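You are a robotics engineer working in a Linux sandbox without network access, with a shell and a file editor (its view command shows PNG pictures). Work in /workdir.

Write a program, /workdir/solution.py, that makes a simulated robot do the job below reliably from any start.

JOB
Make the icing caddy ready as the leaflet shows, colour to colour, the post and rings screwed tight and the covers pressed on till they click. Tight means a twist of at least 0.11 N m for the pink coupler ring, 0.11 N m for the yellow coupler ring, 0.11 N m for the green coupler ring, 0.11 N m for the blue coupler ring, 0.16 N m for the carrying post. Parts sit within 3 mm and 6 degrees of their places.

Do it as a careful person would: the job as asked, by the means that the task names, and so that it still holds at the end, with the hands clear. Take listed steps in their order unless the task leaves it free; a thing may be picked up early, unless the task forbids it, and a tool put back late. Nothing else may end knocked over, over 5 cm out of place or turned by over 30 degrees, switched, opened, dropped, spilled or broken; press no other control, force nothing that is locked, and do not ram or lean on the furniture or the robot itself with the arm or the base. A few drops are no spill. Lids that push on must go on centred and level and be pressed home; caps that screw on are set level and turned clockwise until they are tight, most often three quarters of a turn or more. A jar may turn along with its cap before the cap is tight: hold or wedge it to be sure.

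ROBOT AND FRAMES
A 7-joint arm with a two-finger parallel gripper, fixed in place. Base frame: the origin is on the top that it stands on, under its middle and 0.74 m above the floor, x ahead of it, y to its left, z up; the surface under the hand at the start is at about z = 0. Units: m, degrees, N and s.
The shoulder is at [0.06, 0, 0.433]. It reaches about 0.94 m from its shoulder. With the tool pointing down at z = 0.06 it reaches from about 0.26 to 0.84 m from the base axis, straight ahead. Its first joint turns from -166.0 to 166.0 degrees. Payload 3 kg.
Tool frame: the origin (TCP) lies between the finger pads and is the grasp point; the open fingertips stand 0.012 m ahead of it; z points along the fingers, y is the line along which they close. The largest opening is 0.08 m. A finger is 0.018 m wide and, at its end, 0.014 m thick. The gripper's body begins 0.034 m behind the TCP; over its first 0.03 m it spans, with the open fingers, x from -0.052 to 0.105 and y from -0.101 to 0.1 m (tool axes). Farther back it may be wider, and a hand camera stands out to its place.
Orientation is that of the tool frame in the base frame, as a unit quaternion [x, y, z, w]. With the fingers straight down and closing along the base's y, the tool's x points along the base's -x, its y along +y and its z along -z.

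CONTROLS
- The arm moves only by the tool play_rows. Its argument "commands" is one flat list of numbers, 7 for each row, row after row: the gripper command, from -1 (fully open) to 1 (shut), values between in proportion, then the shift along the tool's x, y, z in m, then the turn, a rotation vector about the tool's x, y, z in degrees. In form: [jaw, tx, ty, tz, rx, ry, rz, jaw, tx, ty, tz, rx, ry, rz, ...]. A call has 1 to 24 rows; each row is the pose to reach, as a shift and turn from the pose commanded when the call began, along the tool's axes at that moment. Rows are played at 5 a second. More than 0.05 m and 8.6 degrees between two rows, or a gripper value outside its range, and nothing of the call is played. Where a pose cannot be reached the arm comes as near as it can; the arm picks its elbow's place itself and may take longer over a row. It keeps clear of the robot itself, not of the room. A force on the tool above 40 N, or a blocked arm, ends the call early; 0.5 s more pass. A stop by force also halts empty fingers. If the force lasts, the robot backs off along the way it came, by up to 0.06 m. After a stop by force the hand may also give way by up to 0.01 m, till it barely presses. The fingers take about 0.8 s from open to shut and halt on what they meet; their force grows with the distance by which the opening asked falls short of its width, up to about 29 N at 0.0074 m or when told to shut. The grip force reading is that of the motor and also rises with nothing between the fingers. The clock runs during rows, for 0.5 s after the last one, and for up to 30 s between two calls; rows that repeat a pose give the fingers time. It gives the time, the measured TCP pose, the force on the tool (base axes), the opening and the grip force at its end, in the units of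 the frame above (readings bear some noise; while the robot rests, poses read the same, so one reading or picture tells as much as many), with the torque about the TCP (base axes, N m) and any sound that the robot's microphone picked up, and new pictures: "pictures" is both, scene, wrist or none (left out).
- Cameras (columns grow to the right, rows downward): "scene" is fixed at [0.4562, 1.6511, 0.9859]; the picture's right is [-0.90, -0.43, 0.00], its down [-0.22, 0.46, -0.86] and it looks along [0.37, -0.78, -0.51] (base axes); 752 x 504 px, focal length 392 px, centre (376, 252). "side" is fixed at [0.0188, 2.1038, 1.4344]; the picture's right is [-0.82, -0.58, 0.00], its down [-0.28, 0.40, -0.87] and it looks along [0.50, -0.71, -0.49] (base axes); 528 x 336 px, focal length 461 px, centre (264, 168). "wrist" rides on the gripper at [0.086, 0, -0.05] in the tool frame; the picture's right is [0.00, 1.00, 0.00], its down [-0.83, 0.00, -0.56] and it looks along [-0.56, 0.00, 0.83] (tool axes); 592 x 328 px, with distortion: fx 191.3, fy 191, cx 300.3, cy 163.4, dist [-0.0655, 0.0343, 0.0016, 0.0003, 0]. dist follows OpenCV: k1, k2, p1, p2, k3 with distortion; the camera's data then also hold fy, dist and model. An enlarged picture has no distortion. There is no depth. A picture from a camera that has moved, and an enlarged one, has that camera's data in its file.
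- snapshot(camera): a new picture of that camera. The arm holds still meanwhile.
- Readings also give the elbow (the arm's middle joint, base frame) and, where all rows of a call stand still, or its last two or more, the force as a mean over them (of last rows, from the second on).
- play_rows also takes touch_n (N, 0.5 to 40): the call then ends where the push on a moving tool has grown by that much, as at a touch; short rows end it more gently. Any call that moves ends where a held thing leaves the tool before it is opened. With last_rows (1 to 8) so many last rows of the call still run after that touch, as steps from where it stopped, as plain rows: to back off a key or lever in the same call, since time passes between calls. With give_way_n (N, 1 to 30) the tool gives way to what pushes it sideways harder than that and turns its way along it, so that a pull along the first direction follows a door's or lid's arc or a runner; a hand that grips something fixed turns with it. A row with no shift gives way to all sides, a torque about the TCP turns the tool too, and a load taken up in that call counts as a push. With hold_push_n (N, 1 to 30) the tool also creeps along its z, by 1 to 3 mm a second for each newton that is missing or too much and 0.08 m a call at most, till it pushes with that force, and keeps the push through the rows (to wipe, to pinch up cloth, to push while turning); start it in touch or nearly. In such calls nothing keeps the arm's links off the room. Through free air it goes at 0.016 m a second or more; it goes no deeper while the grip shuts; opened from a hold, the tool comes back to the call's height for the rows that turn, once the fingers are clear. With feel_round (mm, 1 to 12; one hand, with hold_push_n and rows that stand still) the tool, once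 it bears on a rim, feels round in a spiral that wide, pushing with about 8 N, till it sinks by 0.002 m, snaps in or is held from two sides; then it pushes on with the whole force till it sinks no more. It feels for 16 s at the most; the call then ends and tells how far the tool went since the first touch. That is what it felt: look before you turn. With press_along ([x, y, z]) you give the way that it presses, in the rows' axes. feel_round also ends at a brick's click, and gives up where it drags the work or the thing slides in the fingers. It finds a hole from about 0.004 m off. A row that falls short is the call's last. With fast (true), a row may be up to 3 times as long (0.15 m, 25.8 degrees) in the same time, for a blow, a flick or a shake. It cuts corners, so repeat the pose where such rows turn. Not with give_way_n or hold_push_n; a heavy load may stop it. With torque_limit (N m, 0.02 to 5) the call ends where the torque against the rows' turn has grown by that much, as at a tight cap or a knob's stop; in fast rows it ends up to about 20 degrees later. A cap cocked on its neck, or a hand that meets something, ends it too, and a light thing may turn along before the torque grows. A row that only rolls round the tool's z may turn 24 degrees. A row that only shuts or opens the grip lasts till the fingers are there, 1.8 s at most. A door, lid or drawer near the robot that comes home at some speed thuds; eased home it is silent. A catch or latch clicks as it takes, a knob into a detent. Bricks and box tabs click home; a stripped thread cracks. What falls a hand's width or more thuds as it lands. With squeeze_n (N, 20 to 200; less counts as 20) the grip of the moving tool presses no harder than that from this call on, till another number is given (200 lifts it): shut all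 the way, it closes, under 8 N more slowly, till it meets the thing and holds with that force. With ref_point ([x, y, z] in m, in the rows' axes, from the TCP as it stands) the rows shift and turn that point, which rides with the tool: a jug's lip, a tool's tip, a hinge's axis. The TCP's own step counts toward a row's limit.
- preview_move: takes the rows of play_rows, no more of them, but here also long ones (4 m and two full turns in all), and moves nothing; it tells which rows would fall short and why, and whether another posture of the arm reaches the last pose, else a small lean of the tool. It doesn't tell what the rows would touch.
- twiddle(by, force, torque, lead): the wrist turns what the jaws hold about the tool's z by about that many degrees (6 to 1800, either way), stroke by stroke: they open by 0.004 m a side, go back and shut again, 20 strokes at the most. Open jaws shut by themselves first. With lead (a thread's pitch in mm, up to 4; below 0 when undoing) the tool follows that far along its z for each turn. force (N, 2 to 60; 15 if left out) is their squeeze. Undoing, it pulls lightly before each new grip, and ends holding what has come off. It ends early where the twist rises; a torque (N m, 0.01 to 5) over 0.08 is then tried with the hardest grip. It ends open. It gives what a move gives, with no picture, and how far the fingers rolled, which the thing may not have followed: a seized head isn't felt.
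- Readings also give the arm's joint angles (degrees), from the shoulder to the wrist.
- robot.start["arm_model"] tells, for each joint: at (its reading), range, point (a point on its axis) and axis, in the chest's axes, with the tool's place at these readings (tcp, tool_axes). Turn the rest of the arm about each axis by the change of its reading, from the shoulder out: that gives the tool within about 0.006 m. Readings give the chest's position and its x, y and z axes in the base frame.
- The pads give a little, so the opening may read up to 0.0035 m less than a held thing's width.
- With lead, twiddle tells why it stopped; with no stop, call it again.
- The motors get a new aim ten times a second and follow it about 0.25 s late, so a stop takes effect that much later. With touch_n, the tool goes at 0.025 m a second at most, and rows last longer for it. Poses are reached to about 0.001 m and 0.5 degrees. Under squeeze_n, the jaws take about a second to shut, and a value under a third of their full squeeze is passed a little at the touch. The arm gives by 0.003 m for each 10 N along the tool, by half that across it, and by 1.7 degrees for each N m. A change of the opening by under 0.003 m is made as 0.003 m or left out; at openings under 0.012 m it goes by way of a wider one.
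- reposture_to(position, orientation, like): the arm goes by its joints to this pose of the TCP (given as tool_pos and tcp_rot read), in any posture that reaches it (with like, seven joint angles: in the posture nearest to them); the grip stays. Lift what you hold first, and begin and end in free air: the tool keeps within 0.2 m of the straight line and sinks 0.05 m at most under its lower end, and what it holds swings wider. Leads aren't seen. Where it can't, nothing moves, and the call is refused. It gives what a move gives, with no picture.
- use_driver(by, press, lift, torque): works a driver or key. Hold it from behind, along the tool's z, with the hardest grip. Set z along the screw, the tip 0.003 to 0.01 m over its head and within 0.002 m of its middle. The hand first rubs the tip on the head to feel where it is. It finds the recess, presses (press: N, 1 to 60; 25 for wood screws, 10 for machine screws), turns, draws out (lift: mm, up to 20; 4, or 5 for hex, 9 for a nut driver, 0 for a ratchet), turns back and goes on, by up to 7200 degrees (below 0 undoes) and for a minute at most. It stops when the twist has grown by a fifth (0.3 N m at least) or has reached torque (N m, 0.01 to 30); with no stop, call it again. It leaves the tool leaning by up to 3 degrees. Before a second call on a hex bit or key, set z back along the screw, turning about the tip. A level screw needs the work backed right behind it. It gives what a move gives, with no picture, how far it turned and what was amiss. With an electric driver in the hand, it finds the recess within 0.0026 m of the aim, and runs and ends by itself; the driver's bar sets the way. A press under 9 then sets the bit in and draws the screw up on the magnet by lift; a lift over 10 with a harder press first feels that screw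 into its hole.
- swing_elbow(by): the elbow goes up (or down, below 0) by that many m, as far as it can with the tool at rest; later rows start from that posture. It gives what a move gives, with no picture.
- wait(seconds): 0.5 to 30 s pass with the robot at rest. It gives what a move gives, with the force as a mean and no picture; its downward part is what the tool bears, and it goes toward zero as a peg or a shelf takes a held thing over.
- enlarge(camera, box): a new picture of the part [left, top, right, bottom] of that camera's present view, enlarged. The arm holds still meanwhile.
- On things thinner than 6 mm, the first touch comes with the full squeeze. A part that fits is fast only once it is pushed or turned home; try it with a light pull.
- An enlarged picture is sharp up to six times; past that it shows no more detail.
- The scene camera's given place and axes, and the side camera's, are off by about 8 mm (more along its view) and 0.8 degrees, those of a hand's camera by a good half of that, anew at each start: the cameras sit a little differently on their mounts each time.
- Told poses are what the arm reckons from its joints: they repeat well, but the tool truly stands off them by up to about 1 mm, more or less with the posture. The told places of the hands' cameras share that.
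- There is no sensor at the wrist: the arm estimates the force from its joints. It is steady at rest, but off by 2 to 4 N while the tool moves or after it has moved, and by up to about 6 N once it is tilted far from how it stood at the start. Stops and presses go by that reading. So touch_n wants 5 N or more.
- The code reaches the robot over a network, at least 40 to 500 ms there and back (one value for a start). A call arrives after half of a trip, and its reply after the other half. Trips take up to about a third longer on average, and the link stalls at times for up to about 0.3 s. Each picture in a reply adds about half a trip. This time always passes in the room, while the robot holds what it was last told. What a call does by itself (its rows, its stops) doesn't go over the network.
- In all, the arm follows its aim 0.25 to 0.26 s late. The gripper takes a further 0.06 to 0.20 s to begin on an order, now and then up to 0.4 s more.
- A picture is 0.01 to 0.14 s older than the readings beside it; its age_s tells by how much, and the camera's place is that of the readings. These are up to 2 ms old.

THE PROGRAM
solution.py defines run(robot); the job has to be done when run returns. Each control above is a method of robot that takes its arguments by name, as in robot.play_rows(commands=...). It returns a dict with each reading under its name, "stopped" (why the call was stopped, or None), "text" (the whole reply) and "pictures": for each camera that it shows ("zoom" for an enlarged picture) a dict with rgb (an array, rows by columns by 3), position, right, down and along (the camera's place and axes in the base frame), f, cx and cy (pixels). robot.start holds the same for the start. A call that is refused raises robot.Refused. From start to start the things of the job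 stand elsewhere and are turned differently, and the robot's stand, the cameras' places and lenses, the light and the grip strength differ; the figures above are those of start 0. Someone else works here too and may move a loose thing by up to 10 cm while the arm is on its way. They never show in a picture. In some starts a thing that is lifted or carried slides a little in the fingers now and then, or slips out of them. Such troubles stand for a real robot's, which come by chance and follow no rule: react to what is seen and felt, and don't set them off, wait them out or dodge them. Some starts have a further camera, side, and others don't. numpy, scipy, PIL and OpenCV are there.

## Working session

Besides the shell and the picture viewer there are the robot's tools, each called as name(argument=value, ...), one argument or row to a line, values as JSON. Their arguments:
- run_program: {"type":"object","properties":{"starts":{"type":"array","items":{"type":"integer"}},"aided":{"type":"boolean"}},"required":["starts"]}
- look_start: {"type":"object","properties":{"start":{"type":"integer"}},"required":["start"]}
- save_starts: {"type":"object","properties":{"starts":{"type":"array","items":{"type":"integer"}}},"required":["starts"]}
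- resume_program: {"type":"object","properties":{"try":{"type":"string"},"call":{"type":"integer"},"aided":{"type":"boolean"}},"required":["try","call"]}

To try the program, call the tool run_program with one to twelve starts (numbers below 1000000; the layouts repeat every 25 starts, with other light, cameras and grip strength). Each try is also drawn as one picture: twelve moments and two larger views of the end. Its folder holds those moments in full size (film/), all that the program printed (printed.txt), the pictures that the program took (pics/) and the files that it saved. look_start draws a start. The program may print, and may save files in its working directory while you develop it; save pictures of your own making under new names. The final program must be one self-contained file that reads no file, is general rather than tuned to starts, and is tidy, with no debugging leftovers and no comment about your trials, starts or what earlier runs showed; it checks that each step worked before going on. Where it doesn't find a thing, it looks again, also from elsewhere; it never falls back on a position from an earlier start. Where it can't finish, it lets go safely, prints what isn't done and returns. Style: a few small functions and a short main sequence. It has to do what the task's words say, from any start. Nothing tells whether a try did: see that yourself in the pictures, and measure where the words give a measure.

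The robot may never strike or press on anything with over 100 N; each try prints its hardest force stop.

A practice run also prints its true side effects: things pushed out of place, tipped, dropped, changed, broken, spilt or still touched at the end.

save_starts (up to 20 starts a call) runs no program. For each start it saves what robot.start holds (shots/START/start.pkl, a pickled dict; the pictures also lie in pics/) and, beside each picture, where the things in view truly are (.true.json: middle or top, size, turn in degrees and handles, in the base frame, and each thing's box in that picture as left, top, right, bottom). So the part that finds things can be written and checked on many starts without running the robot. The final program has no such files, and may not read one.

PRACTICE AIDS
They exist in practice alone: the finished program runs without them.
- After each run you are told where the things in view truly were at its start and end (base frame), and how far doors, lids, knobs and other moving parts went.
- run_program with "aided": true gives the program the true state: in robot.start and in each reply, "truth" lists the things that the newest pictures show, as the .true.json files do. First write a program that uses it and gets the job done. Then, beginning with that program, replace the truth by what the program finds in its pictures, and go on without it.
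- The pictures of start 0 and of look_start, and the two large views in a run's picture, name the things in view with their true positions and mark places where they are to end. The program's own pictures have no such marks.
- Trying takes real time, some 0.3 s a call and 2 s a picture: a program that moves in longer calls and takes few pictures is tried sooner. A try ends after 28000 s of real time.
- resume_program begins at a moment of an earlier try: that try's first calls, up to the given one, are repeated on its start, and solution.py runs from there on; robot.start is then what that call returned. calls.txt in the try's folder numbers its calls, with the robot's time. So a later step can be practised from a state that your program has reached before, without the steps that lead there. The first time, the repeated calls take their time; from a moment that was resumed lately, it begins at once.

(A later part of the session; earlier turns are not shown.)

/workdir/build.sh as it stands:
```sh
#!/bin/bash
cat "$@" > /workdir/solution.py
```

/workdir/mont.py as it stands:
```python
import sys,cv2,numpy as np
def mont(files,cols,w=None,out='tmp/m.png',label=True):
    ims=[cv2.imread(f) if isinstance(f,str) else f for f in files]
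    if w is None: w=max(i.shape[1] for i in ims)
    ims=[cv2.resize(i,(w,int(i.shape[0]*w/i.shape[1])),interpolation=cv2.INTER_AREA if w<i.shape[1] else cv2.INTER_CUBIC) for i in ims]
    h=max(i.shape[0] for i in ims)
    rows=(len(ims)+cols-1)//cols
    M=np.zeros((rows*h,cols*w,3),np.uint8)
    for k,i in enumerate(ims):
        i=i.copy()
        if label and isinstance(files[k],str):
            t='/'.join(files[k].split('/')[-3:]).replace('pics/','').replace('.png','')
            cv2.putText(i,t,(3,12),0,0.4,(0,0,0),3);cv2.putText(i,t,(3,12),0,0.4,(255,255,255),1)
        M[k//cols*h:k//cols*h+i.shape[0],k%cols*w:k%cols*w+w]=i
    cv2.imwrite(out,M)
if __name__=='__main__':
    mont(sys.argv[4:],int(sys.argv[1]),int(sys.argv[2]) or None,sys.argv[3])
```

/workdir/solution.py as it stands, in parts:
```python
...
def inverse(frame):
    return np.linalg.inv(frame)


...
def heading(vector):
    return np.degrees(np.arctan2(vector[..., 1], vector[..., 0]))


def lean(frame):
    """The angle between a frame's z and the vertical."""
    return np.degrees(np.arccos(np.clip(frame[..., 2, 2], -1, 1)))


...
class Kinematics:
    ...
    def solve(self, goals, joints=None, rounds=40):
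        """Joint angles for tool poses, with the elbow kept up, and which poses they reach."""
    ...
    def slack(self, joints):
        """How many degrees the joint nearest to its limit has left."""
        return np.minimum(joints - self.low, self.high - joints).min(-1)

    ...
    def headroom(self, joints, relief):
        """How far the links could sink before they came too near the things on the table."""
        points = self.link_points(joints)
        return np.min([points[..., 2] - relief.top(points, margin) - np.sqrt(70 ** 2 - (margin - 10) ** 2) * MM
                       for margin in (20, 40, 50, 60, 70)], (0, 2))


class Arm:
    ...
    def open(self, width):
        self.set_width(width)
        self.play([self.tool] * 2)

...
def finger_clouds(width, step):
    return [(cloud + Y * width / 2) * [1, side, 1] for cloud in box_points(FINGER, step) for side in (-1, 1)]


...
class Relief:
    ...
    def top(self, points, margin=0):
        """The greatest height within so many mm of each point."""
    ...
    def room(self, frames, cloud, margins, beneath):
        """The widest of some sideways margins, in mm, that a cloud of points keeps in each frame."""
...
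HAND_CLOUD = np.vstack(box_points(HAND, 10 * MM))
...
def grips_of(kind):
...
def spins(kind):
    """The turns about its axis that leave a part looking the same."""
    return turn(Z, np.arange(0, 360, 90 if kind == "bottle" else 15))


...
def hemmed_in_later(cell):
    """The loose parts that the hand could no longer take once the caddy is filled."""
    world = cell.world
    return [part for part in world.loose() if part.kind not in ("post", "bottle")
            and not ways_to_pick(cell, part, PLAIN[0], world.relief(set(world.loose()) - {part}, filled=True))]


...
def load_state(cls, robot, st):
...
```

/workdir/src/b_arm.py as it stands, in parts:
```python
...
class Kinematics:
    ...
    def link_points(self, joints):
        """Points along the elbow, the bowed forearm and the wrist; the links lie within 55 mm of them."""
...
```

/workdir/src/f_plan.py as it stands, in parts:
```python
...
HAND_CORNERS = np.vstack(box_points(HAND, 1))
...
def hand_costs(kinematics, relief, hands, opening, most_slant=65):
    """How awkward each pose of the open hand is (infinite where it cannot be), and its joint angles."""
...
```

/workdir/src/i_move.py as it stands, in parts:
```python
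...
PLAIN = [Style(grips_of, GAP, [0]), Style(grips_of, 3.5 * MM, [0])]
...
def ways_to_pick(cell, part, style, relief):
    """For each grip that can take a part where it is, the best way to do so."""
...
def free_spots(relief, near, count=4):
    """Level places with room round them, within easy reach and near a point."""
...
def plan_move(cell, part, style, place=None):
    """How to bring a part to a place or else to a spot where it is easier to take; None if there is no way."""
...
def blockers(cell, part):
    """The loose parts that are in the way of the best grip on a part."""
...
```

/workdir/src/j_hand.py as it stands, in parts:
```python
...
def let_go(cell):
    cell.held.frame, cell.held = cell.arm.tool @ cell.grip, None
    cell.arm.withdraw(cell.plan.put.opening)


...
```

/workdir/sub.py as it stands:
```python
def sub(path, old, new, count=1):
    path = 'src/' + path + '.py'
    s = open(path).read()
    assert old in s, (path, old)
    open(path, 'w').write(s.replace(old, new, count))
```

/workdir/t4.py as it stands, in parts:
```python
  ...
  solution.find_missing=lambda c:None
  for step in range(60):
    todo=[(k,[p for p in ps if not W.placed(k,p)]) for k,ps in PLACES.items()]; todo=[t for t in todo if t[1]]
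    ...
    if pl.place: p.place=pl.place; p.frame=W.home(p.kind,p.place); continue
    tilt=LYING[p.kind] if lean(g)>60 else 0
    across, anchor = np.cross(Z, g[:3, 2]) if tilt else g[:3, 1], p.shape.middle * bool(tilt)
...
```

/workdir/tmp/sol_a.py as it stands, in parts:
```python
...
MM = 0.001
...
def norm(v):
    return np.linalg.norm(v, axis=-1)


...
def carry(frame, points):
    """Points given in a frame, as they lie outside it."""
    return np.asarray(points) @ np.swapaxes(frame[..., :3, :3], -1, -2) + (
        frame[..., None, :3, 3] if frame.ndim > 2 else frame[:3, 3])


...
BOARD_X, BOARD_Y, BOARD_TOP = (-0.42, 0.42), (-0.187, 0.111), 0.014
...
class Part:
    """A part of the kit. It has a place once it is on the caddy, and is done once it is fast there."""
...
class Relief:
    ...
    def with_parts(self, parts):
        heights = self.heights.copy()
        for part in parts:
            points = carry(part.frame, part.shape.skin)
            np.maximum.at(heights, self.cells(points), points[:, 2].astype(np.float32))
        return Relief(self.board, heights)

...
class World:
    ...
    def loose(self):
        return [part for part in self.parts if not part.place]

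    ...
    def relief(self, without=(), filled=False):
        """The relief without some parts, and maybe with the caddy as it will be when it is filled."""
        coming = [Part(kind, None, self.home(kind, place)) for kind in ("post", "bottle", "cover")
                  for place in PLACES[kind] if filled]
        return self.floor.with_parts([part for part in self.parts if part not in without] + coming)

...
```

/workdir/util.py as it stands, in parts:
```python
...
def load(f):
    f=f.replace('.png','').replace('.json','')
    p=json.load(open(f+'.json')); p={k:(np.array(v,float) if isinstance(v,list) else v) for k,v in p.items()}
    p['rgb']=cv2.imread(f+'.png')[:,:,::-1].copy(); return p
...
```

```bash
cd /workdir; cat > tmp/ed.py <<'EOF'
from sub import sub
sub('i_move','''def free_spots(relief, near, count=4):
    """Level places with room round them, within easy reach and near a point."""''','''def free_spots(relief, near, needed, count=4):
    """Level places with room round them, within easy reach, near a point and away from some that are needed."""''')
sub('i_move','''    merits[(level < 0.025) | (spots[:, 2] > BOARD_TOP + MM)] = -np.inf
''','''    merits[(level < 0.025) | (spots[:, 2] > BOARD_TOP + MM)] = -np.inf
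    for point in needed:
        merits[norm((spots - point)[:, :2]) < 0.12] = -np.inf
''')
sub('i_move','def plan_move(cell, part, style, place=None):','def plan_move(cell, part, style, place=None, needed=()):')
sub('i_move','free_spots(relief, part.middle)))','free_spots(relief, part.middle, needed)))')
sub('i_move','''    """The loose parts that are in the way of the best grip on a part."""
    world = cell.world
    others = [other for other in world.loose() if other is not part and norm(other.middle - part.middle) < 0.3]
    holds = sorted(ways_to_pick(cell, part, PLAIN[0], world.relief(others)).values(), key=lambda hold: hold.cost)
    return [other for hold in holds[:1] for other in others
            if np.isinf(hand_costs(cell.arm.kinematics, world.floor.with_parts([other]), hold.hand[None], hold.opening)[0])]
''','''    """The loose parts in the way of the best grip on a part, and the points that the hand and arm need for it."""
    world, kinematics = cell.world, cell.arm.kinematics
    others = [other for other in world.loose() if other is not part and norm(other.middle - part.middle) < 0.45]
    if hold := best_hold(cell, part, world.relief(others)):
        needed = np.vstack([carry(hold.hand, HAND_CORNERS), kinematics.link_points(hold.joints[None])[0]])
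        for other in others:
            if np.isinf(hand_costs(kinematics, world.floor.with_parts([other]), hold.hand[None], hold.opening)[0]):
                yield other, needed[needed[:, 2] < 0.22]
''')
sub('i_move','''def plan_carry(''','''def best_hold(cell, part, relief):
    return min(ways_to_pick(cell, part, PLAIN[0], relief).values(), key=lambda hold: hold.cost, default=None)


def plan_carry(''')
sub('i_move','''    clearing = ((other, style) for part, _ in wishes for other in blockers(cell, part) for style in PLAIN)
''','''    clearing = ((other, style, None, needed) for part, _ in wishes for other, needed in blockers(cell, part)
                for style in PLAIN if other.moves < 3)
''')
sub('i_move','''    """The loose parts that the hand could no longer take once the caddy is filled."""
    world = cell.world
    return [part for part in world.loose() if part.kind not in ("post", "bottle")
            and not ways_to_pick(cell, part, PLAIN[0], world.relief(set(world.loose()) - {part}, filled=True))]
''','''    """The small parts that the hand could hardly take any more once the caddy is filled."""
    world = cell.world
    for part in world.loose():
        if part.kind not in ("post", "bottle") and part.moves < 2:
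            hold = best_hold(cell, part, world.relief(set(world.loose()) - {part}, filled=True))
            if not hold or hold.cost > 10:
                yield part
''')
sub('e_world','self.place, self.done, self.doubtful = None, False, kind in ("ring", "cover")','self.place, self.done, self.moves, self.doubtful = None, False, 0, kind in ("ring", "cover")')
sub('j_hand','''    let_go(cell)
    tilt =''','''    let_go(cell)
    part.moves += 1
    tilt =''')
sub('f_plan','relief)) / 0.02\n','relief)) / 0.012\n')
sub('f_plan','strain = 8 * lack','strain = 6 * lack')
EOF
python3 tmp/ed.py; sed -i 's/^    tilt=LYING\[p.kind\] if/    p.moves+=1; tilt=LYING[p.kind] if/; s/for step in range(60)/for step in range(36)/' t4.py; ./build.sh src/[a-z]_*.py dev.py; (timeout 400 python3 t4.py tmp/st6.pkl > tmp/o1 2>&1 & timeout 400 python3 t4.py tmp/st7.pkl > tmp/o2 2>&1; wait); cut -c1-130 tmp/o1 tmp/o2
```

```text
tmp/st6.pkl []
  green cover   r0.52 lean  90 -> None   cost  5.8 tilt   90 w 35/43 pick lean 15 put lean  0/ 90 8.9s
  post          r0.78 lean  88 -> None   cost  5.9 tilt  -82 w 32/44 pick lean 16 put lean  6/ 88 9.3s
  yellow bottle r0.83 lean  90 -> yellow cost  8.7 tilt  -60 w 44/55 pick lean 30 put lean 60/  0 4.2s
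  STUCK ('tip', ['blue']) [('tip', array([0.75, 0.49, 0.03]), np.float64(0.0010474383066503056))]
tmp/st7.pkl []
  pink bottle   r0.85 lean   0 -> None   cost  1.5 tilt    0 w 25/37 pick lean  0 put lean  0/  0 14.0s
  yellow bottle r0.83 lean   0 -> None   cost  1.2 tilt    0 w 25/37 pick lean  0 put lean  0/  0 9.7s
  tip           r0.92 lean   0 -> None   cost  8.8 tilt  -37 w 20/32 pick lean 38 put lean 38/  0 6.1s
  blue bottle   r0.70 lean   0 -> None   cost  1.6 tilt    0 w 25/37 pick lean  0 put lean  0/  0 11.6s
  post          r0.61 lean  88 -> middle cost  6.9 tilt  -60 w 32/44 pick lean 32 put lean 60/  0 4.7s
  green cover   r0.74 lean  90 -> green  cost  5.5 tilt   52 w 28/40 pick lean 37 put lean 53/  0 0.3s
  pink cover    r0.45 lean  90 -> None   cost  2.3 tilt   97 w 28/40 pick lean  8 put lean  8/ 90 0.8s
  yellow cover  r0.58 lean  90 -> yellow cost  5.2 tilt   37 w 28/40 pick lean 52 put lean 37/  0 0.3s
  all placed in 22 moves
```

```bash
cd /workdir; cat > tmp/x.py <<'EOF'
import sys; sys.path.insert(0,'.')
import pickle,solution
from solution import *
solution.dbg=lambda *a:None
cell=load_state(Cell,None,pickle.load(open('tmp/st6.pkl','rb'))); W=cell.world; K=cell.arm.kinematics
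tip=max((p for p in W.parts if p.kind=='tip'),key=lambda p:norm(p.middle))
B=inverse(W.board)
print(tip.middle, carry(B,tip.middle), carry(B,np.zeros(3)))
for name,rel in (('floor',W.relief(set(W.loose())-{tip})),('all',W.relief()),('filled',W.relief(set(W.loose())-{tip},filled=True))):
    h=sorted(ways_to_pick(cell,tip,PLAIN[0],rel).items(),key=lambda kv:kv[1].cost)
    print(name,len(h))
    for g,o in h[:3]: print('  ',round(o.cost,1),g.tilt,g.frame[:3,3]*1e3,o.joints.round(),K.headroom(o.joints[None],rel), K.slack(o.joints), heading(o.hand[:3,0]))
print([(str(o),) for o,n in blockers(cell,tip)], [str(p) for p in hemmed_in_later(cell)])
for p in W.loose():
    if norm(p.middle-tip.middle)<.45: print(p,carry(B,p.middle),round(lean(p.frame)))
EOF
python3 tmp/x.py
```

```text
[0.75 0.49 0.03] [-0.39  0.01  0.03] [0.37 0.5  0.  ]
floor 0
all 0
filled 0
[] ['green cover', 'tip']
pink bottle [-0.35 -0.08  0.06] 0
yellow bottle [-0.41  0.2   0.02] 90
green bottle [-0.32  0.11  0.06] 0
blue bottle [-0.31  0.02  0.06] 0
post [-0.24  0.02  0.03] 88
blue cover [-0.01 -0.17  0.03] 90
tip [-0.39  0.01  0.03] 0
tip [-0.06  0.1   0.03] 0
```

```bash
cd /workdir; cat > tmp/x.py <<'EOF'
import sys; sys.path.insert(0,'.')
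import pickle,solution
from solution import *
solution.dbg=lambda *a:None
cell=load_state(Cell,None,pickle.load(open('tmp/st6.pkl','rb'))); W=cell.world; K=cell.arm.kinematics
tip=max((p for p in W.parts if p.kind=='tip'),key=lambda p:norm(p.middle))
rel=W.relief(set(W.loose())-{tip})
print(K.low,K.high)
fr=tip.frame@spins('tip')
for g in grips_of('tip'):
    if not 20<abs(g.tilt)<66: continue
    H=fr@g.frame; j,ok=K.solve(H)
    if not ok.any(): continue
    c=rel.room(H,HAND_CORNERS,(5,),4*MM)>0; f=rel.room(H,np.vstack(finger_clouds(g.width+.012,3*MM)),(2,3,4),.6*MM); b=rel.room(H,HAND_CLOUD,(5,9,15),4*MM)
    hr=K.headroom(j,rel)
    for i in np.flatnonzero(ok):
        if f[i]>0 and b[i]>0:
            P=K.link_points(j[i][None])[0]; k=np.argmin(P[:,2]-rel.top(P,50))
            print(g.tilt,(g.frame[:3,3]*1e3).round(),f[i],b[i],'hr %.0f'%(hr[i]*1e3),j[i].round(),k,P[k],rel.top(P[k],50))
EOF
python3 tmp/x.py | head -30; python3 -c "
import pickle;print(pickle.load(open('tmp/st6.pkl','rb'))['kin']['points'])"
```

```text
[-162.  -97. -162.   28. -162.  -31. -207.] [162.  97. 162. 172. 162. 177. 117.]
-52.5 [ 2.  0. 21.] 4.0 15.0 hr -31 [ 37.  92.  -4.  36. -77.  22. -81.] 6 [0.46 0.3  0.2 ] 0.16058736
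-52.5 [ 5.  0. 18.] 4.0 15.0 hr -31 [ 37.  92.  -4.  37. -78.  22. -80.] 6 [0.46 0.3  0.2 ] 0.16073142
-52.5 [ 5.  0. 18.] 4.0 15.0 hr -83 [  34.   97.    2.   40.   -2.   -9. -181.] 8 [0.4  0.24 0.23] 0.25697586
-45.0 [ 2.  0. 18.] 4.0 15.0 hr -29 [  36.   93.   -2.   34.  -58.   23. -100.] 9 [0.38 0.23 0.29] 0.25697586
-45.0 [ 2.  0. 18.] 4.0 15.0 hr -44 [  38.   93.  -12.   40.  -35.    6. -124.] 8 [0.42 0.24 0.27] 0.25640953
-45.0 [ 2.  0. 18.] 4.0 15.0 hr -48 [  35.   93.    1.   43.    2.   -1. -184.] 8 [0.41 0.25 0.26] 0.24900635
-45.0 [ 2.  0. 21.] 4.0 15.0 hr -22 [ 36.  92.  -2.  36. -59.  22. -99.] 9 [0.39 0.23 0.3 ] 0.25697586
-45.0 [ 2.  0. 21.] 4.0 15.0 hr -39 [  39.   92.  -13.   42.  -34.    5. -125.] 8 [0.42 0.24 0.27] 0.25587165
-45.0 [ 2.  0. 21.] 4.0 15.0 hr -43 [  35.   92.    1.   44.    2.   -1. -184.] 8 [0.41 0.25 0.26] 0.24886228
-45.0 [ 4.  0. 19.] 4.0 15.0 hr -21 [ 37.  92.  -3.  37. -59.  22. -98.] 9 [0.39 0.23 0.3 ] 0.25697586
-45.0 [ 4.  0. 19.] 4.0 15.0 hr -35 [  40.   91.  -15.   43.  -32.    4. -125.] 8 [0.42 0.24 0.27] 0.25272217
-45.0 [ 4.  0. 19.] 4.0 15.0 hr -43 [  35.   92.    1.   45.    2.   -2. -184.] 8 [0.41 0.25 0.26] 0.24886228
-45.0 [ 6.  0. 18.] 4.0 15.0 hr -16 [ 37.  91.  -3.  38. -60.  22. -97.] 9 [0.39 0.24 0.3 ] 0.25696597
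-45.0 [ 6.  0. 18.] 4.0 15.0 hr -30 [  41.   91.  -17.   45.  -29.    3. -126.] 8 [0.41 0.25 0.28] 0.24957268
-45.0 [ 6.  0. 18.] 4.0 15.0 hr -42 [  35.   91.    1.   47.    2.   -3. -184.] 8 [0.41 0.25 0.26] 0.24886228
-37.5 [ 2.  0. 19.] 4.0 15.0 hr -28 [  36.   91.   -3.   40.  -27.   14. -141.] 8 [0.42 0.25 0.28] 0.2474217
-37.5 [ 2.  0. 19.] 4.0 15.0 hr -31 [  35.   91.    0.   43.    2.    9. -183.] 8 [0.41 0.25 0.28] 0.24298558
-37.5 [ 2.  0. 22.] 4.0 15.0 hr -27 [  37.   94.   -1.   31.  -40.   27. -118.] 9 [0.38 0.24 0.29] 0.25696597
-37.5 [ 2.  0. 22.] 4.0 15.0 hr -23 [  36.   90.   -3.   41.  -27.   14. -140.] 8 [0.42 0.25 0.28] 0.24555883
-37.5 [ 2.  0. 22.] 4.0 15.0 hr -26 [  35.   90.    0.   44.    2.    9. -183.] 8 [0.41 0.25 0.28] 0.24112271
-37.5 [ 4.  0. 18.] 4.0 15.0 hr -28 [  37.   94.   -1.   32.  -40.   27. -117.] 9 [0.38 0.24 0.29] 0.25696597
-37.5 [ 4.  0. 18.] 4.0 15.0 hr -25 [  36.   90.   -4.   41.  -27.   14. -140.] 8 [0.42 0.25 0.28] 0.2474217
-37.5 [ 4.  0. 18.] 4.0 15.0 hr -28 [  35.   90.    0.   44.    2.    8. -183.] 8 [0.41 0.25 0.28] 0.24298558
-37.5 [ 5.  0. 19.] 4.0 15.0 hr -17 [  37.   92.   -1.   35.  -42.   26. -115.] 9 [0.38 0.24 0.3 ] 0.25696597
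-37.5 [ 5.  0. 19.] 4.0 15.0 hr -20 [  36.   89.   -4.   43.  -27.   13. -139.] 8 [0.42 0.25 0.29] 0.24555883
-37.5 [ 5.  0. 19.] 4.0 15.0 hr -24 [  35.   89.    0.   46.    2.    8. -183.] 8 [0.41 0.25 0.28] 0.24126677
-37.5 [ 7.  0. 17.] 4.0 15.0 hr -16 [  37.   92.   -2.   36.  -42.   25. -114.] 9 [0.38 0.24 0.3 ] 0.25696597
-37.5 [ 7.  0. 17.] 4.0 15.0 hr -20 [  36.   89.   -4.   44.  -27.   12. -138.] 8 [0.42 0.25 0.29] 0.24570289
-37.5 [ 7.  0. 17.] 4.0 15.0 hr -24 [  35.   89.    0.   47.    2.    7. -183.] 8 [0.41 0.25 0.28] 0.24298558
[[0.06   0.     0.4329]
 [0.06   0.     0.4329]
 [0.0609 0.0029 0.7489]
 [0.0856 0.0817 0.7481]
 [0.1745 0.3663 0.4925]
 [0.1745 0.3663 0.4925]
 [0.2008 0.4502 0.3855]]
```

```bash
cd /workdir; cat > tmp/ed.py <<'EOF'
from sub import sub
sub('b_arm','''        bow = ((0, 0), (0, 0.045), (0, 0.09), (0.1, 0.085), (0.2, 0.08), (0.3, 0.065), (0.4, 0.05), (0.55, 0),
               (0.65, 0), (0.75, 0), (0.87, 0))
        return np.stack([wrist + share * (elbow - wrist) + aside * axes[:, 5] for share, aside in bow]
                        + [elbow + aside * axes[:, 3] for aside in (-0.06, 0, 0.06)]
''','''        forearm = axes[:, 4] * ((elbow - wrist) * axes[:, 4]).sum(1, keepdims=True)
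        bow = ((0, 0), (0, 0.045), (0, 0.09), (0.1, 0.085), (0.2, 0.08), (0.3, 0.065), (0.4, 0.05), (0.5, 0),
               (0.6, 0), (0.7, 0), (0.8, 0))
        return np.stack([wrist + share * forearm + aside * axes[:, 5] for share, aside in bow]
                        + [elbow + aside * axes[:, 3] for aside in (-0.06, 0, 0.06)]
                        + [(elbow + wrist + 0.75 * forearm) / 2]
''')
EOF
python3 tmp/ed.py; ./build.sh src/[a-z]_*.py dev.py; (timeout 400 python3 t4.py tmp/st6.pkl > tmp/o1 2>&1 & timeout 400 python3 t4.py tmp/st7.pkl > tmp/o2 2>&1; wait); cut -c1-130 tmp/o1 tmp/o2
```

```text
tmp/st6.pkl []
  green cover   r0.52 lean  90 -> None   cost  5.8 tilt   90 w 35/43 pick lean 15 put lean  0/ 90 8.0s
  post          r0.78 lean  88 -> None   cost  5.9 tilt  -82 w 32/44 pick lean 16 put lean  6/ 88 7.3s
  yellow bottle r0.83 lean  90 -> yellow cost  5.7 tilt  -60 w 44/55 pick lean 30 put lean 60/  0 2.9s
  tip           r0.90 lean   0 -> blue   cost  7.2 tilt   30 w 20/32 pick lean 30 put lean 30/  0 2.0s
  green cover   r0.57 lean  90 -> green  cost  6.0 tilt   45 w 28/40 pick lean 45 put lean 45/  0 0.3s
  all placed in 19 moves
tmp/st7.pkl []
  pink bottle   r0.85 lean   0 -> None   cost  1.5 tilt    0 w 25/37 pick lean  0 put lean  0/  0 15.5s
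  yellow bottle r0.83 lean   0 -> None   cost  1.2 tilt    0 w 25/37 pick lean  0 put lean  0/  0 10.2s
  tip           r0.92 lean   0 -> None   cost  8.8 tilt  -37 w 20/32 pick lean 38 put lean 38/  0 6.5s
  blue bottle   r0.70 lean   0 -> None   cost  1.6 tilt    0 w 25/37 pick lean  0 put lean  0/  0 11.7s
  post          r0.61 lean  88 -> middle cost  6.9 tilt  -60 w 32/44 pick lean 32 put lean 60/  0 4.8s
  green cover   r0.74 lean  90 -> green  cost  5.5 tilt   52 w 28/40 pick lean 37 put lean 53/  0 0.3s
  pink cover    r0.45 lean  90 -> None   cost  2.3 tilt   97 w 28/40 pick lean  8 put lean  8/ 90 0.8s
  yellow cover  r0.58 lean  90 -> yellow cost  5.2 tilt   37 w 28/40 pick lean 52 put lean 37/  0 0.4s
  all placed in 22 moves
```

```bash
cd /workdir; (timeout 550 python3 t4.py tmp/st{1,2,3,4}.pkl > tmp/o1 2>&1 & timeout 550 python3 t4.py tmp/st{5,8,9,10,12}.pkl > tmp/o2 2>&1; wait); cut -c1-110 tmp/o1 tmp/o2 | awk '/pkl|STUCK|all placed|Error/ || $0 ~ /cost +(7|8|9|1[0-9])\./'
```

```text
tmp/st1.pkl []
  post          r0.86 lean  88 -> None   cost  7.9 tilt  105 w 32/44 pick lean 22 put lean 17/ 88 7.4s
  tip           r0.52 lean 107 -> None   cost  7.0 tilt  -75 w 20/32 pick lean 32 put lean 51/ 24 0.9s
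  all placed in 23 moves
tmp/st2.pkl []
  pink cover    r0.82 lean  90 -> pink   cost  9.0 tilt  -60 w 28/40 pick lean 30 put lean 60/  0 0.9s
  all placed in 19 moves
tmp/st3.pkl []
  green cover   r0.77 lean  90 -> None   cost  9.1 tilt  -67 w 28/40 pick lean 27 put lean 22/ 90 0.6s
  all placed in 23 moves
tmp/st4.pkl []
  post          r0.67 lean  88 -> None   cost  7.7 tilt -105 w 32/44 pick lean 17 put lean 17/ 88 5.6s
  tip           r0.67 lean 107 -> None   cost  7.7 tilt   67 w 20/32 pick lean 40 put lean 44/ 24 0.8s
  all placed in 23 moves
tmp/st5.pkl []
  post          r0.87 lean  88 -> None   cost  8.0 tilt   97 w 12/24 pick lean 18 put lean  9/ 88 7.9s
  green bottle  r0.58 lean  90 -> green  cost 10.7 tilt  -60 w 25/37 pick lean 33 put lean 60/  0 3.2s
  all placed in 21 moves
tmp/st8.pkl []
  all placed in 18 moves
tmp/st9.pkl []
  blue bottle   r0.92 lean  90 -> None   cost 10.3 tilt -127 w 44/55 pick lean 38 put lean 38/ 90 0.7s
  all placed in 20 moves
tmp/st10.pkl []
  green cover   r0.74 lean  90 -> green  cost  7.1 tilt   60 w 28/40 pick lean 30 put lean 60/  0 1.6s
  all placed in 18 moves
tmp/st12.pkl []
  all placed in 20 moves
```

```bash
cd /workdir
cat sl.sh; ./build.sh src/[a-z]_*.py dev.py; cp -r src tmp/src_v3
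```

```text
#!/bin/bash
# short log: sl.sh RUN  (only what is unusual)
d=$(ls -d runs/$1* | head -1); echo "== $d"
python3 - $d/log.txt <<'PY'
import sys,re
L=open(sys.argv[1]).read().split('\n'); last=''
for l in L:
    t=l.split()
    if len(t)<2: continue
    k=t[1]; s=None
    num=lambda x:[float(v) for v in re.findall(r'-?\d+\.?\d*(?:e-?\+?\d+)?',x)]
    if k.startswith('#'):
        last=k
        l=re.sub(r'stops so far: \d+(, the hardest at \d+ N)?|mean force: \[[^]]*\]|; the commanded pose.*| T \[[^]]*\]','',l)
        if re.search('leant|blocked|passed its limit|REFUSED|left the tool|thud|crack|felt|short|repo|swin',l): s=l
    elif k=='TROUBLE': s=l[:110]
    elif k in('found','refit','grip','seated','support','caddy'):
        q,e=num(l[7:])[:2]
        if q<0.5: s=l
        if k=='grip' and max(map(abs,num(l[7:])[2:8]))>5: s=l
    elif k=='PLAN':
        if 'None' in l or num(l[7:])[0]>5: s=l
    elif k=='felt': s=l
    elif k=='twist' and not 0.2<num(l[7:])[0]<0.5: s=l
    elif k=='touch' and abs(num(l[7:])[2])>2.5: s=l
    if s: print(last if not k.startswith('#') else '',re.sub(r' +',' ',s)[:200])
print('real time',L[-2].split()[0])
PY
```

run_program(
  starts=[7,4],
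)

```text
start 7: the program ran to its end; ended at 794 s after 274 calls; force stops 0; side effects: none; picture: runs/021_start7/film.png
truly, at the start (base frame, m): pink icing bottle middle [0.847, -0.011, 0.065], turned 4.0 degrees; star piping tip middle [0.853, -0.091, 0.032], turned -162.0 degrees; yellow icing bottle middle [0.819, 0.116, 0.065], turned 134.0 degrees; star piping tip middle [0.757, 0.262, 0.032], turned 151.0 degrees; green icing bottle middle [0.762, -0.144, 0.065], turned -28.0 degrees; star piping tip middle [0.916, 0.049, 0.032], turned 68.0 degrees; blue icing bottle middle [0.7, -0.038, 0.065], turned -138.0 degrees; star piping tip middle [0.424, 0.24, 0.032], turned -170.0 degrees; pink coupler ring middle [0.296, 0.409, 0.023], turned 42.0 degrees; pink tip cover middle [0.362, 0.264, 0.027], turned -47.0 degrees; yellow coupler ring middle [0.59, 0.443, 0.023], turned 166.0 degrees; yellow tip cover middle [0.324, 0.482, 0.028], turned -161.0 degrees; green coupler ring middle [0.548, 0.487, 0.023], turned -180.0 degrees; green tip cover middle [0.651, 0.344, 0.028], turned 174.0 degrees; blue coupler ring middle [0.433, 0.365, 0.023], turned -12.0 degrees; blue tip cover middle [0.384, 0.512, 0.028], turned -161.0 degrees
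truly, at the end (base frame, m): pink icing bottle middle [0.242, 0.591, 0.051], turned -91.0 degrees; star piping tip middle [0.853, -0.091, 0.032], turned -162.0 degrees; yellow icing bottle middle [0.16, 0.506, 0.051], turned 89.0 degrees; star piping tip middle [0.757, 0.262, 0.032], turned 151.0 degrees; green icing bottle middle [0.762, -0.144, 0.065], turned -28.0 degrees; star piping tip middle [0.486, 0.43, 0.032], turned -8.0 degrees; blue icing bottle middle [0.837, 0.058, 0.065], turned -179.0 degrees; star piping tip middle [0.424, 0.24, 0.032], turned -170.0 degrees; pink coupler ring middle [0.296, 0.409, 0.023], turned 42.0 degrees; pink tip cover middle [0.362, 0.264, 0.027], turned -47.0 degrees; yellow coupler ring middle [0.59, 0.443, 0.023], turned 166.0 degrees; yellow tip cover middle [0.324, 0.482, 0.028], turned -161.0 degrees; green coupler ring middle [0.548, 0.487, 0.023], turned -180.0 degrees; green tip cover middle [0.651, 0.344, 0.028], turned 174.0 degrees; blue coupler ring middle [0.433, 0.365, 0.023], turned -12.0 degrees; blue tip cover middle [0.384, 0.512, 0.028], turned -161.0 degrees
Trouble: the hand met something on its way down to the tip
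Trouble: things lie otherwise than was planned for
Trouble: the fingers did not get the post
Trouble: the fingers did not get the post
Trouble: the post is no longer where it was
Trouble: the post is no longer where it was
Trouble: the post is no longer where it was
Not done: post (middle), bottle (pink), bottle (yellow), bottle (green), bottle (blue), tip (pink), tip (yellow), tip (green), tip (blue), ring (pink), ring (yellow), ring (green), ring (blue), cover (pink), cover (yellow), cover (green), cover (blue)

start 4: the program ran to its end; ended at 1750 s after 838 calls; force stops 0; side effects: none; picture: runs/021_start4/film.png
truly, at the start (base frame, m): pink icing bottle middle [0.503, 0.18, 0.065], turned -121.0 degrees; star piping tip middle [0.32, 0.323, 0.032], turned -128.0 degrees; yellow icing bottle middle [0.613, 0.382, 0.065], turned 142.0 degrees; star piping tip middle [0.737, 0.271, 0.032], turned -4.0 degrees; green icing bottle middle [0.671, -0.006, 0.022], turned -125.0 degrees; star piping tip middle [0.418, 0.613, 0.032], turned -74.0 degrees; blue icing bottle middle [0.684, 0.191, 0.065], turned -177.0 degrees; star piping tip middle [0.548, 0.53, 0.008], turned 124.0 degrees; pink coupler ring middle [0.249, 0.624, 0.023], turned -108.0 degrees; pink tip cover middle [0.368, 0.528, 0.028], turned -169.0 degrees; yellow coupler ring middle [0.321, 0.716, 0.023], turned 168.0 degrees; yellow tip cover middle [0.233, 0.406, 0.028], turned -157.0 degrees; green coupler ring middle [0.257, 0.766, 0.023], turned -70.0 degrees; green tip cover middle [0.21, 0.585, 0.028], turned 139.0 degrees; blue coupler ring middle [0.13, 0.705, 0.023], turned -145.0 degrees; blue tip cover middle [0.358, 0.289, 0.028], turned -135.0 degrees
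truly, at the end (base frame, m): pink icing bottle middle [0.459, 0.314, 0.075], turned -45.0 degrees; star piping tip middle [0.459, 0.314, 0.134], turned -172.0 degrees; yellow icing bottle middle [0.402, 0.371, 0.075], turned 135.0 degrees; green icing bottle middle [0.32, 0.455, 0.075], turned -135.0 degrees; blue icing bottle middle [0.265, 0.511, 0.075], turned -45.0 degrees; pink coupler ring middle [0.459, 0.314, 0.113], turned 12.0 degrees; pink tip cover middle [0.359, 0.527, 0.028], turned -165.0 degrees; yellow coupler ring middle [0.402, 0.371, 0.113], turned 115.0 degrees; yellow tip cover middle [0.402, 0.371, 0.139], turned -42.0 degrees; green coupler ring middle [0.32, 0.455, 0.113], turned 134.0 degrees; green tip cover middle [0.32, 0.455, 0.139], turned 31.0 degrees; blue coupler ring middle [0.265, 0.511, 0.113], turned 2.0 degrees; blue tip cover middle [0.265, 0.511, 0.139], turned 74.0 degrees; carrying post middle [0.361, 0.413, 0.11], turned -35.0 degrees
Trouble: the fingers did not get the pink cover
Trouble: the fingers did not get the pink cover
Trouble: the fingers did not get the pink cover
Trouble: the fingers did not get the pink cover
Trouble: the fingers did not get the pink cover
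Trouble: the pink ring is no longer where it was
Trouble: the pink cover is no longer where it was
Trouble: the pink cover is no longer where it was
Trouble: the pink cover is no longer where it was
Trouble: the pink cover is no longer where it was
Not done: cover (pink)
```

```bash
cd /workdir; sed -i 's/|repo|swin/|repo/' sl.sh; ./sl.sh 021_start7 | cut -c1-190 | head -70
```

```text
== runs/021_start7
#40  122 PLAN pink bottle None 1.47 0 0.025 0.037 [ 0.85 -0.01 0.06] 0.0042
#52  178 PLAN yellow bottle None 1.17 0 0.025 0.037 [0.82 0.12 0.06] 0.0101
#64  221 PLAN tip None 8.82 -37.5 0.0202 0.0322 [0.92 0.05 0.03] 0.00101
  239 #71 play 3r j0.20 [-18.1 -0.5 23.4] [-0. 0.2 -0. ] {'touch_n': 9} -> t195.5 [910. 48.8 38. ] F [-0.2, 1.7, -2.1] w32.3 q [ -5 93 16 38 -26 13 -173] the forearm leant on something, up t
#71  239 TROUBLE the hand met something on its way down to the tip
#78  257 PLAN tip None 12.9 -37.5 0.0202 0.0322 [0.92 0.05 0.03] 0.0015
  268 #83 play 3r j0.20 [-17.7 -0.3 23.8] [-0.2 0. 0.2] {'touch_n': 9} -> t221.4 [908.9 51.2 30.6] F [0.7, 2.5, -0.3] w32.3 q [ 3 96 0 30 -30 20 -137] | the forearm leant on something, up to
#91  300 PLAN blue bottle None 1.17 0 0.025 0.037 [ 0.7 -0.04 0.06] 0.00886
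#101  337 PLAN post middle 6.69 -60 0.032 0.044 [0.61 0. 0.03] 88.3
#104  346 refit post 0.484 11.2 [-1.47 -4.33 -0. ] [-0. 0. -1.17]
#104  346 TROUBLE things lie otherwise than was planned for
#111  363 PLAN post middle 6.21 60 0.032 0.044 [0.6 0. 0.03] 88.3
#115  377 refit post 0.43 4.7 [ 4.13 0.68 -0. ] [-0. 0. 1.2]
#118  383 TROUBLE the fingers did not get the post
#125  402 found post 0.496 41.4 [0.6 0. 0.03] 88.3 1
#125  402 found post 0.388 -2.21 [0.61 0.06 0.08] 0.00355 0
#125  408 PLAN post middle 7.91 -60 0.032 0.044 [0.6 0. 0.03] 88.3
#129  424 refit post 0.478 10.4 [ 0.96 -1.56 -0. ] [-0. 0. 0.34]
#132  430 TROUBLE the fingers did not get the post
#139  451 found post 0.448 8.67 [0.61 0.06 0.08] 0.00223 0
#142  476 refit post 0.324 -10.8 [-7.72 -5.04 0. ] [ 0. -0. 4.08]
#142  476 TROUBLE the post is no longer where it was
#149  493 found post 0.423 10.6 [0.6 0. 0.03] 88.3 2
#149  493 found post 0.36 -17.4 [0.61 0.03 0.03] 88.3 0
#149  500 found post 0.423 10.6 [0.6 0. 0.03] 88.3 2
#149  500 found post 0.346 -10.6 [0.62 0.21 0.06] 88.3 0
#170  568 found post 0.441 12.7 [0.6 0.01 0.03] 88.3 2
#170  568 found post 0 0 [0. 0.5 0.01] 88.3 0
#170  596 found post 0.441 12.7 [0.6 0.01 0.03] 88.3 2
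#170  596 found post 0.461 4.31 [0.49 0.31 0.11] 0.00239 0
#172  628 refit post 0.278 -16.7 [-3.31 8.41 -0. ] [ 0. -0. -0.59]
#172  628 TROUBLE the post is no longer where it was
#179  645 found post 0.427 3.32 [0.31 0.32 0.03] 88.3 0
#179  645 found post 0 0 [0.39 0.44 0.08] 0 0
#179  650 PLAN post middle 5.06 52.5 0.032 0.044 [0.31 0.32 0.03] 88.3
#183  664 refit post 0.321 -11.8 [-6.13 -6.22 -0. ] [-0. -0. 1.89]
#183  664 TROUBLE the post is no longer where it was
#190  683 found post 0 0 [0.38 0.23 0.06] 0 0
#190  683 found post 0.369 -3.16 [0.29 0.6 0.03] 88.3 0
#190  690 found post 0 0 [0.49 0.33 0.06] 88.3 0
#190  690 found post 0 0 [0.43 0.28 0.06] 88.3 0
#210  756 found post 0.445 13.8 [0.61 0.01 0.03] 88.3 2
#210  756 found post 0 0 [0.23 0.73 0.01] 88.3 0
#210  784 found post 0.445 13.8 [0.61 0.01 0.03] 88.3 2
#210  784 found post 0.404 0.302 [0.48 0.31 0.11] 0.00244 1
#231  862 found post 0.446 14.9 [0.6 0.01 0.03] 88.3 2
#231  862 found post 0 0 [0.18 0.68 0.01] 88.3 0
#231  890 found post 0.446 14.9 [0.6 0.01 0.03] 88.3 2
#231  890 found post 0.254 -8.3 [0.29 0.41 0.08] 8.36e-05 0
#252  975 found post 0.466 20.1 [0.61 0. 0.03] 88.3 2
#252  975 found post 0 0 [0. 0.51 0.01] 88.3 0
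#252  1003 found post 0.466 20.1 [0.61 0. 0.03] 88.3 2
#252  1003 found post 0.431 2.14 [0.49 0.31 0.11] 0.000577 1
#273  1079 found post 0.435 11.2 [0.6 0. 0.03] 88.3 2
#273  1079 found post 0 0 [0.05 0.55 0.01] 88.3 0
#273  1108 found post 0.435 11.2 [0.6 0. 0.03] 88.3 2
#273  1108 found post 0 0 [0.05 0.55 0.01] 88.3 0
real time 1129
```

View /workdir/runs/021_start7/film.png

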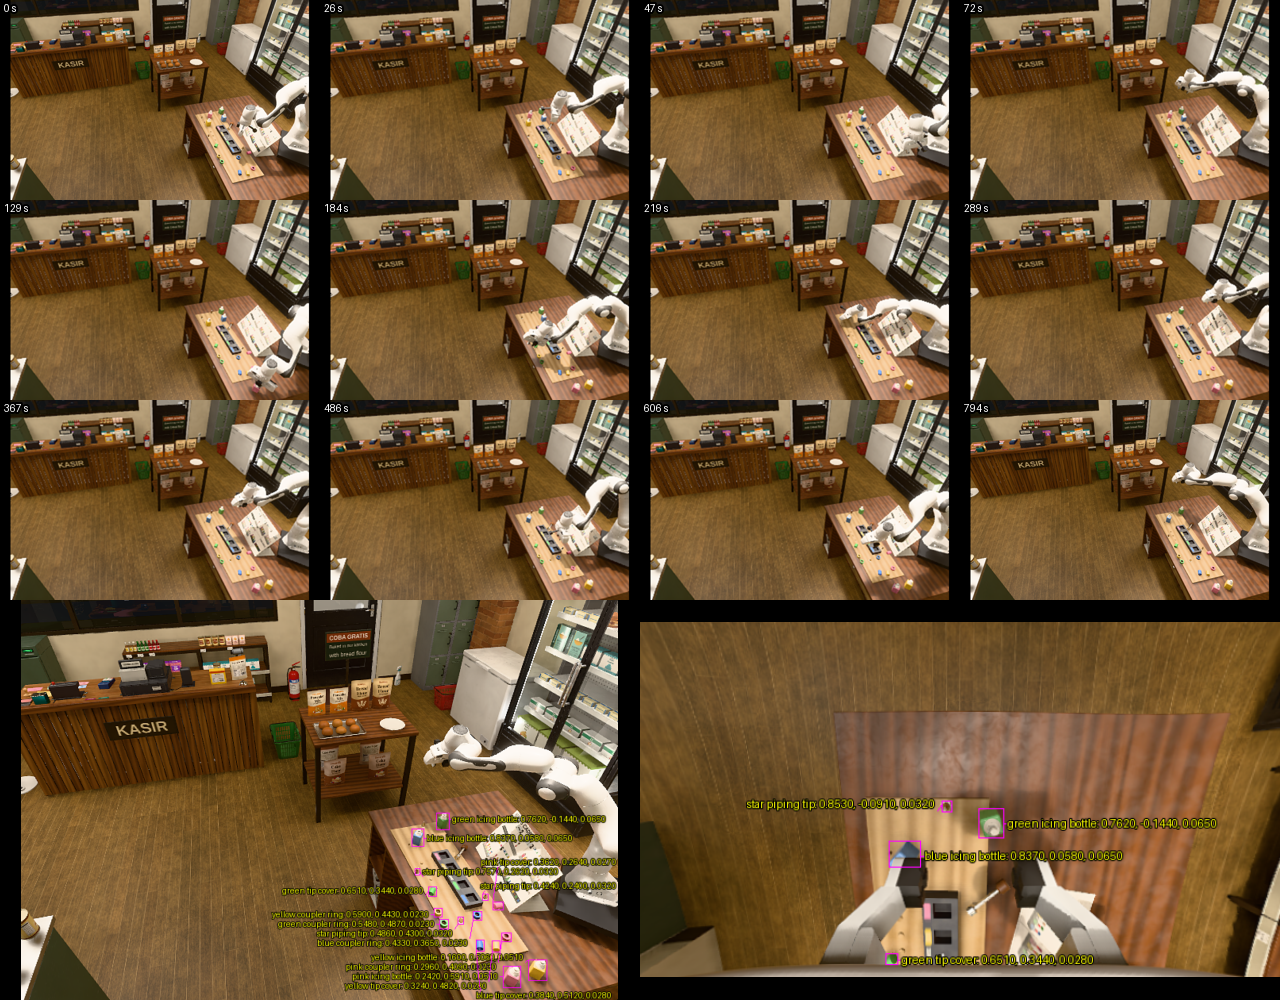

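```bash
cd /workdir; cat pic.py; grep -n "leant" runs/021_start7/log.txt | cut -c1-420; sed -n '/#64 /,/#84 /p' runs/021_start7/log.txt | cut -c1-170 | head -40; python3 pic.py 021_start7 3 1500 104 115 129 142 69 81
```

```text
# pic.py RUN cols width CALL... : montage of the pictures taken at these (my) call numbers
import sys,glob,re
from mont import mont
import cv2
def pics_of(run):
    d=glob.glob(f'runs/{run}')[0]; P=sorted(glob.glob(d+'/pics/*_zoom.png'),key=lambda p:int(re.search(r'(\d+)_zoom',p)[1]))
    N=[int(l.split()[1][1:]) for l in open(d+'/log.txt') if l.split()[2:3]==['pic']]
    return dict(zip(N,P[-len(N):]))
if __name__=='__main__':
    P=pics_of(sys.argv[1]); import subprocess
    subprocess.run(['python3','mont.py',sys.argv[2],sys.argv[3],'tmp/a.png']+[P[int(n)] for n in sys.argv[4:]])
103:   239 #71 play 3r j0.20 [-18.1  -0.5  23.4] [-0.   0.2 -0. ] {'touch_n': 9} -> t195.5 [910.   48.8  38. ] F [-0.2, 1.7, -2.1] T [-0.11, 0.0, -0.14] w32.3 q [  -5   93   16   38  -26   13 -173] the forearm leant on something, up to 24 N | stops so far: 1 | stopped in row 2: the arm was blocked (forearm on something outside); the commanded pose is now the measured one
121:   268 #83 play 3r j0.20 [-17.7  -0.3  23.8] [-0.2  0.   0.2] {'touch_n': 9} -> t221.4 [908.9  51.2  30.6] F [0.7, 2.5, -0.3] T [0.02, 0.14, -0.16] w32.3 q [   3   96    0   30  -30   20 -137] mean force: [0.87, 2.09, -0.61] | the forearm leant on something, up to 7 N | stops so far: 1
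   215 #64 play 7r j0.07 [ -0.4  -0.4 -50. ] [-0.  0.  0.]  -> t172.2 [158.4 505.1 140.2] F [1.0, 1.8, -0.8] T [-0.03, 0.17, -0.05] w37.3 q [ 97  28 -16 132  18  22  67] 
   215 STATE 64
   221 options tip None 0.006 [np.float64(12.8)]
   221 PLAN tip None 8.82 -37.5 0.0202 0.0322 [0.92 0.05 0.03] 0.00101
   230 #65 play 24r j0.20 [-521.7  -35.9  -17.5] [   8.9  -23.4 -112. ]  -> t184.4 [680.1 467.2 163.9] F [1.0, 1.3, -3.4] T [-0.08, 0.03, -0.18] w32.3 q [ 30  54   7  85 
   234 #66 play 19r j0.20 [475.  -40.1  -2.1] [  3.4  21.9 -75. ]  -> t188.9 [907.4  49.  147.1] F [0.1, 2.4, -1.7] T [-0.02, 0.02, -0.17] w32.3 q [ -11   71   19   64  -
   235 #67 swin {'by': 0.3} -> t190.2 [907.4  49.  146.9] F [0.4, 1.2, -1.0] T [-0.07, 0.12, -0.12] w32.3 q [  -7   70   13   65  -28   10 -166] out of reach, approached 
   236 #68 play 4r j0.20 [-36.7   0.5  48.9] [-0.1  0.2 -0.2]  -> t191.7 [907.5  49.   86.1] F [1.4, 3.1, -1.3] T [-0.09, 0.08, -0.23] w32.3 q [  -6   80   13   55  -28  
   236 #69 pic
   236 refit tip 0.772 38.3 [1.04 0.05 0.  ] [-0.    0.   -1.68]
   238 #70 play 3r j0.20 [-14.4   0.3  20.9] [ 0.1 -0.1  0. ]  -> t193.5 [909.1  48.3  60.3] F [0.4, 0.6, -1.0] T [0.07, 0.04, 0.04] w32.3 q [  -6   86   14   48  -28   1
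   239 #71 play 3r j0.20 [-18.1  -0.5  23.4] [-0.   0.2 -0. ] {'touch_n': 9} -> t195.5 [910.   48.8  38. ] F [-0.2, 1.7, -2.1] T [-0.11, 0.0, -0.14] w32.3 q [  -5   93   
   239 TROUBLE the hand met something on its way down to the tip
   239 STATE 71
   241 #72 play 7r j0.19 [ 30.3  -0.  -39.8] [-0.  0. -0.]  -> t197.6 [909.8  48.4  87.8] F [0.3, 1.5, -2.4] T [-0.05, -0.01, -0.11] w32.3 q [  -6   81   14   54  -29   1
   245 #73 play 16r j0.19 [  95.2   -9.9 -264.6] [-25.2 -14.2  44.4]  -> t201.7 [823.8  49.3 356. ] F [0.9, 1.4, -1.4] T [-0.07, 0.11, -0.25] w32.3 q [   7   36    0   82
   245 #74 pic
   247 #75 play 6r j0.19 [-59.  -91.5 -14.1] [6. 5. 3.]  -> t204.2 [846.2 156.7 346.2] F [1.8, 0.0, -1.1] T [0.09, 0.1, -0.02] w32.3 q [  17   42   -3   75  -25   46 -104
   248 #76 pic
   250 #77 play 7r j0.19 [113.1  30.5  53.7] [-5.8  4.8 -3.6]  -> t207.0 [912.8  46.  346.8] F [0.6, 3.6, -0.4] T [-0.19, 0.13, -0.31] w32.3 q [  10   57   -5   50  -25  
   251 #78 pic
   251 STATE 78
   257 options tip None 0.006 [np.float64(16.9)]
   257 PLAN tip None 12.9 -37.5 0.0202 0.0322 [0.92 0.05 0.03] 0.0015
   263 #79 play 10r j0.20 [-111.7   -0.7  168. ] [ 17.6   5.6 -25.6]  -> t215.8 [909.3  51.3 145.4] F [-0.1, 0.7, -1.5] T [0.11, -0.13, -0.13] w32.3 q [   4   70   -2   6
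   264 #80 play 4r j0.20 [-36.8   0.4  47. ] [ 0.1 -0.1 -0.2]  -> t217.3 [909.   51.   85.8] F [0.8, 1.9, -1.1] T [-0.1, 0.04, -0.12] w32.3 q [   4   79   -3   53  -34   
   265 #81 pic
   265 refit tip 0.859 46.4 [ 0.39 -0.11  0.  ] [ 0.    0.   -2.13]
   266 #82 play 3r j0.20 [-15.2   0.   20. ] [-0.2  0.   0.2]  -> t219.1 [908.6  50.7  60.4] F [1.6, 1.8, -2.9] T [-0.02, 0.0, -0.21] w32.3 q [   3   85   -2   46  -34   
   268 #83 play 3r j0.20 [-17.7  -0.3  23.8] [-0.2  0.   0.2] {'touch_n': 9} -> t221.4 [908.9  51.2  30.6] F [0.7, 2.5, -0.3] T [0.02, 0.14, -0.16] w32.3 q [   3   96    
   269 #84 play 2r j1.00 [-0.  0.  0.] [ 0. -0. -0.]  -> t222.7 [909.   51.   30.6] F [0.7, 2.3, -0.3] T [0.04, 0.15, -0.14] w19.0 q [   3   96    0   30  -30   20 -137] 
```

View /workdir/tmp/a.png

```text
read_image /workdir/tmp/a.png failed: ret.returncode=1, ret.stderr=b'convert: the picture is 4500x1662 pixels; each side may be at most 4096\n'
```

```bash
cd /workdir; python3 pic.py 021_start7 3 500 104 115 129 142 69 81
```

```text
(no output)
```

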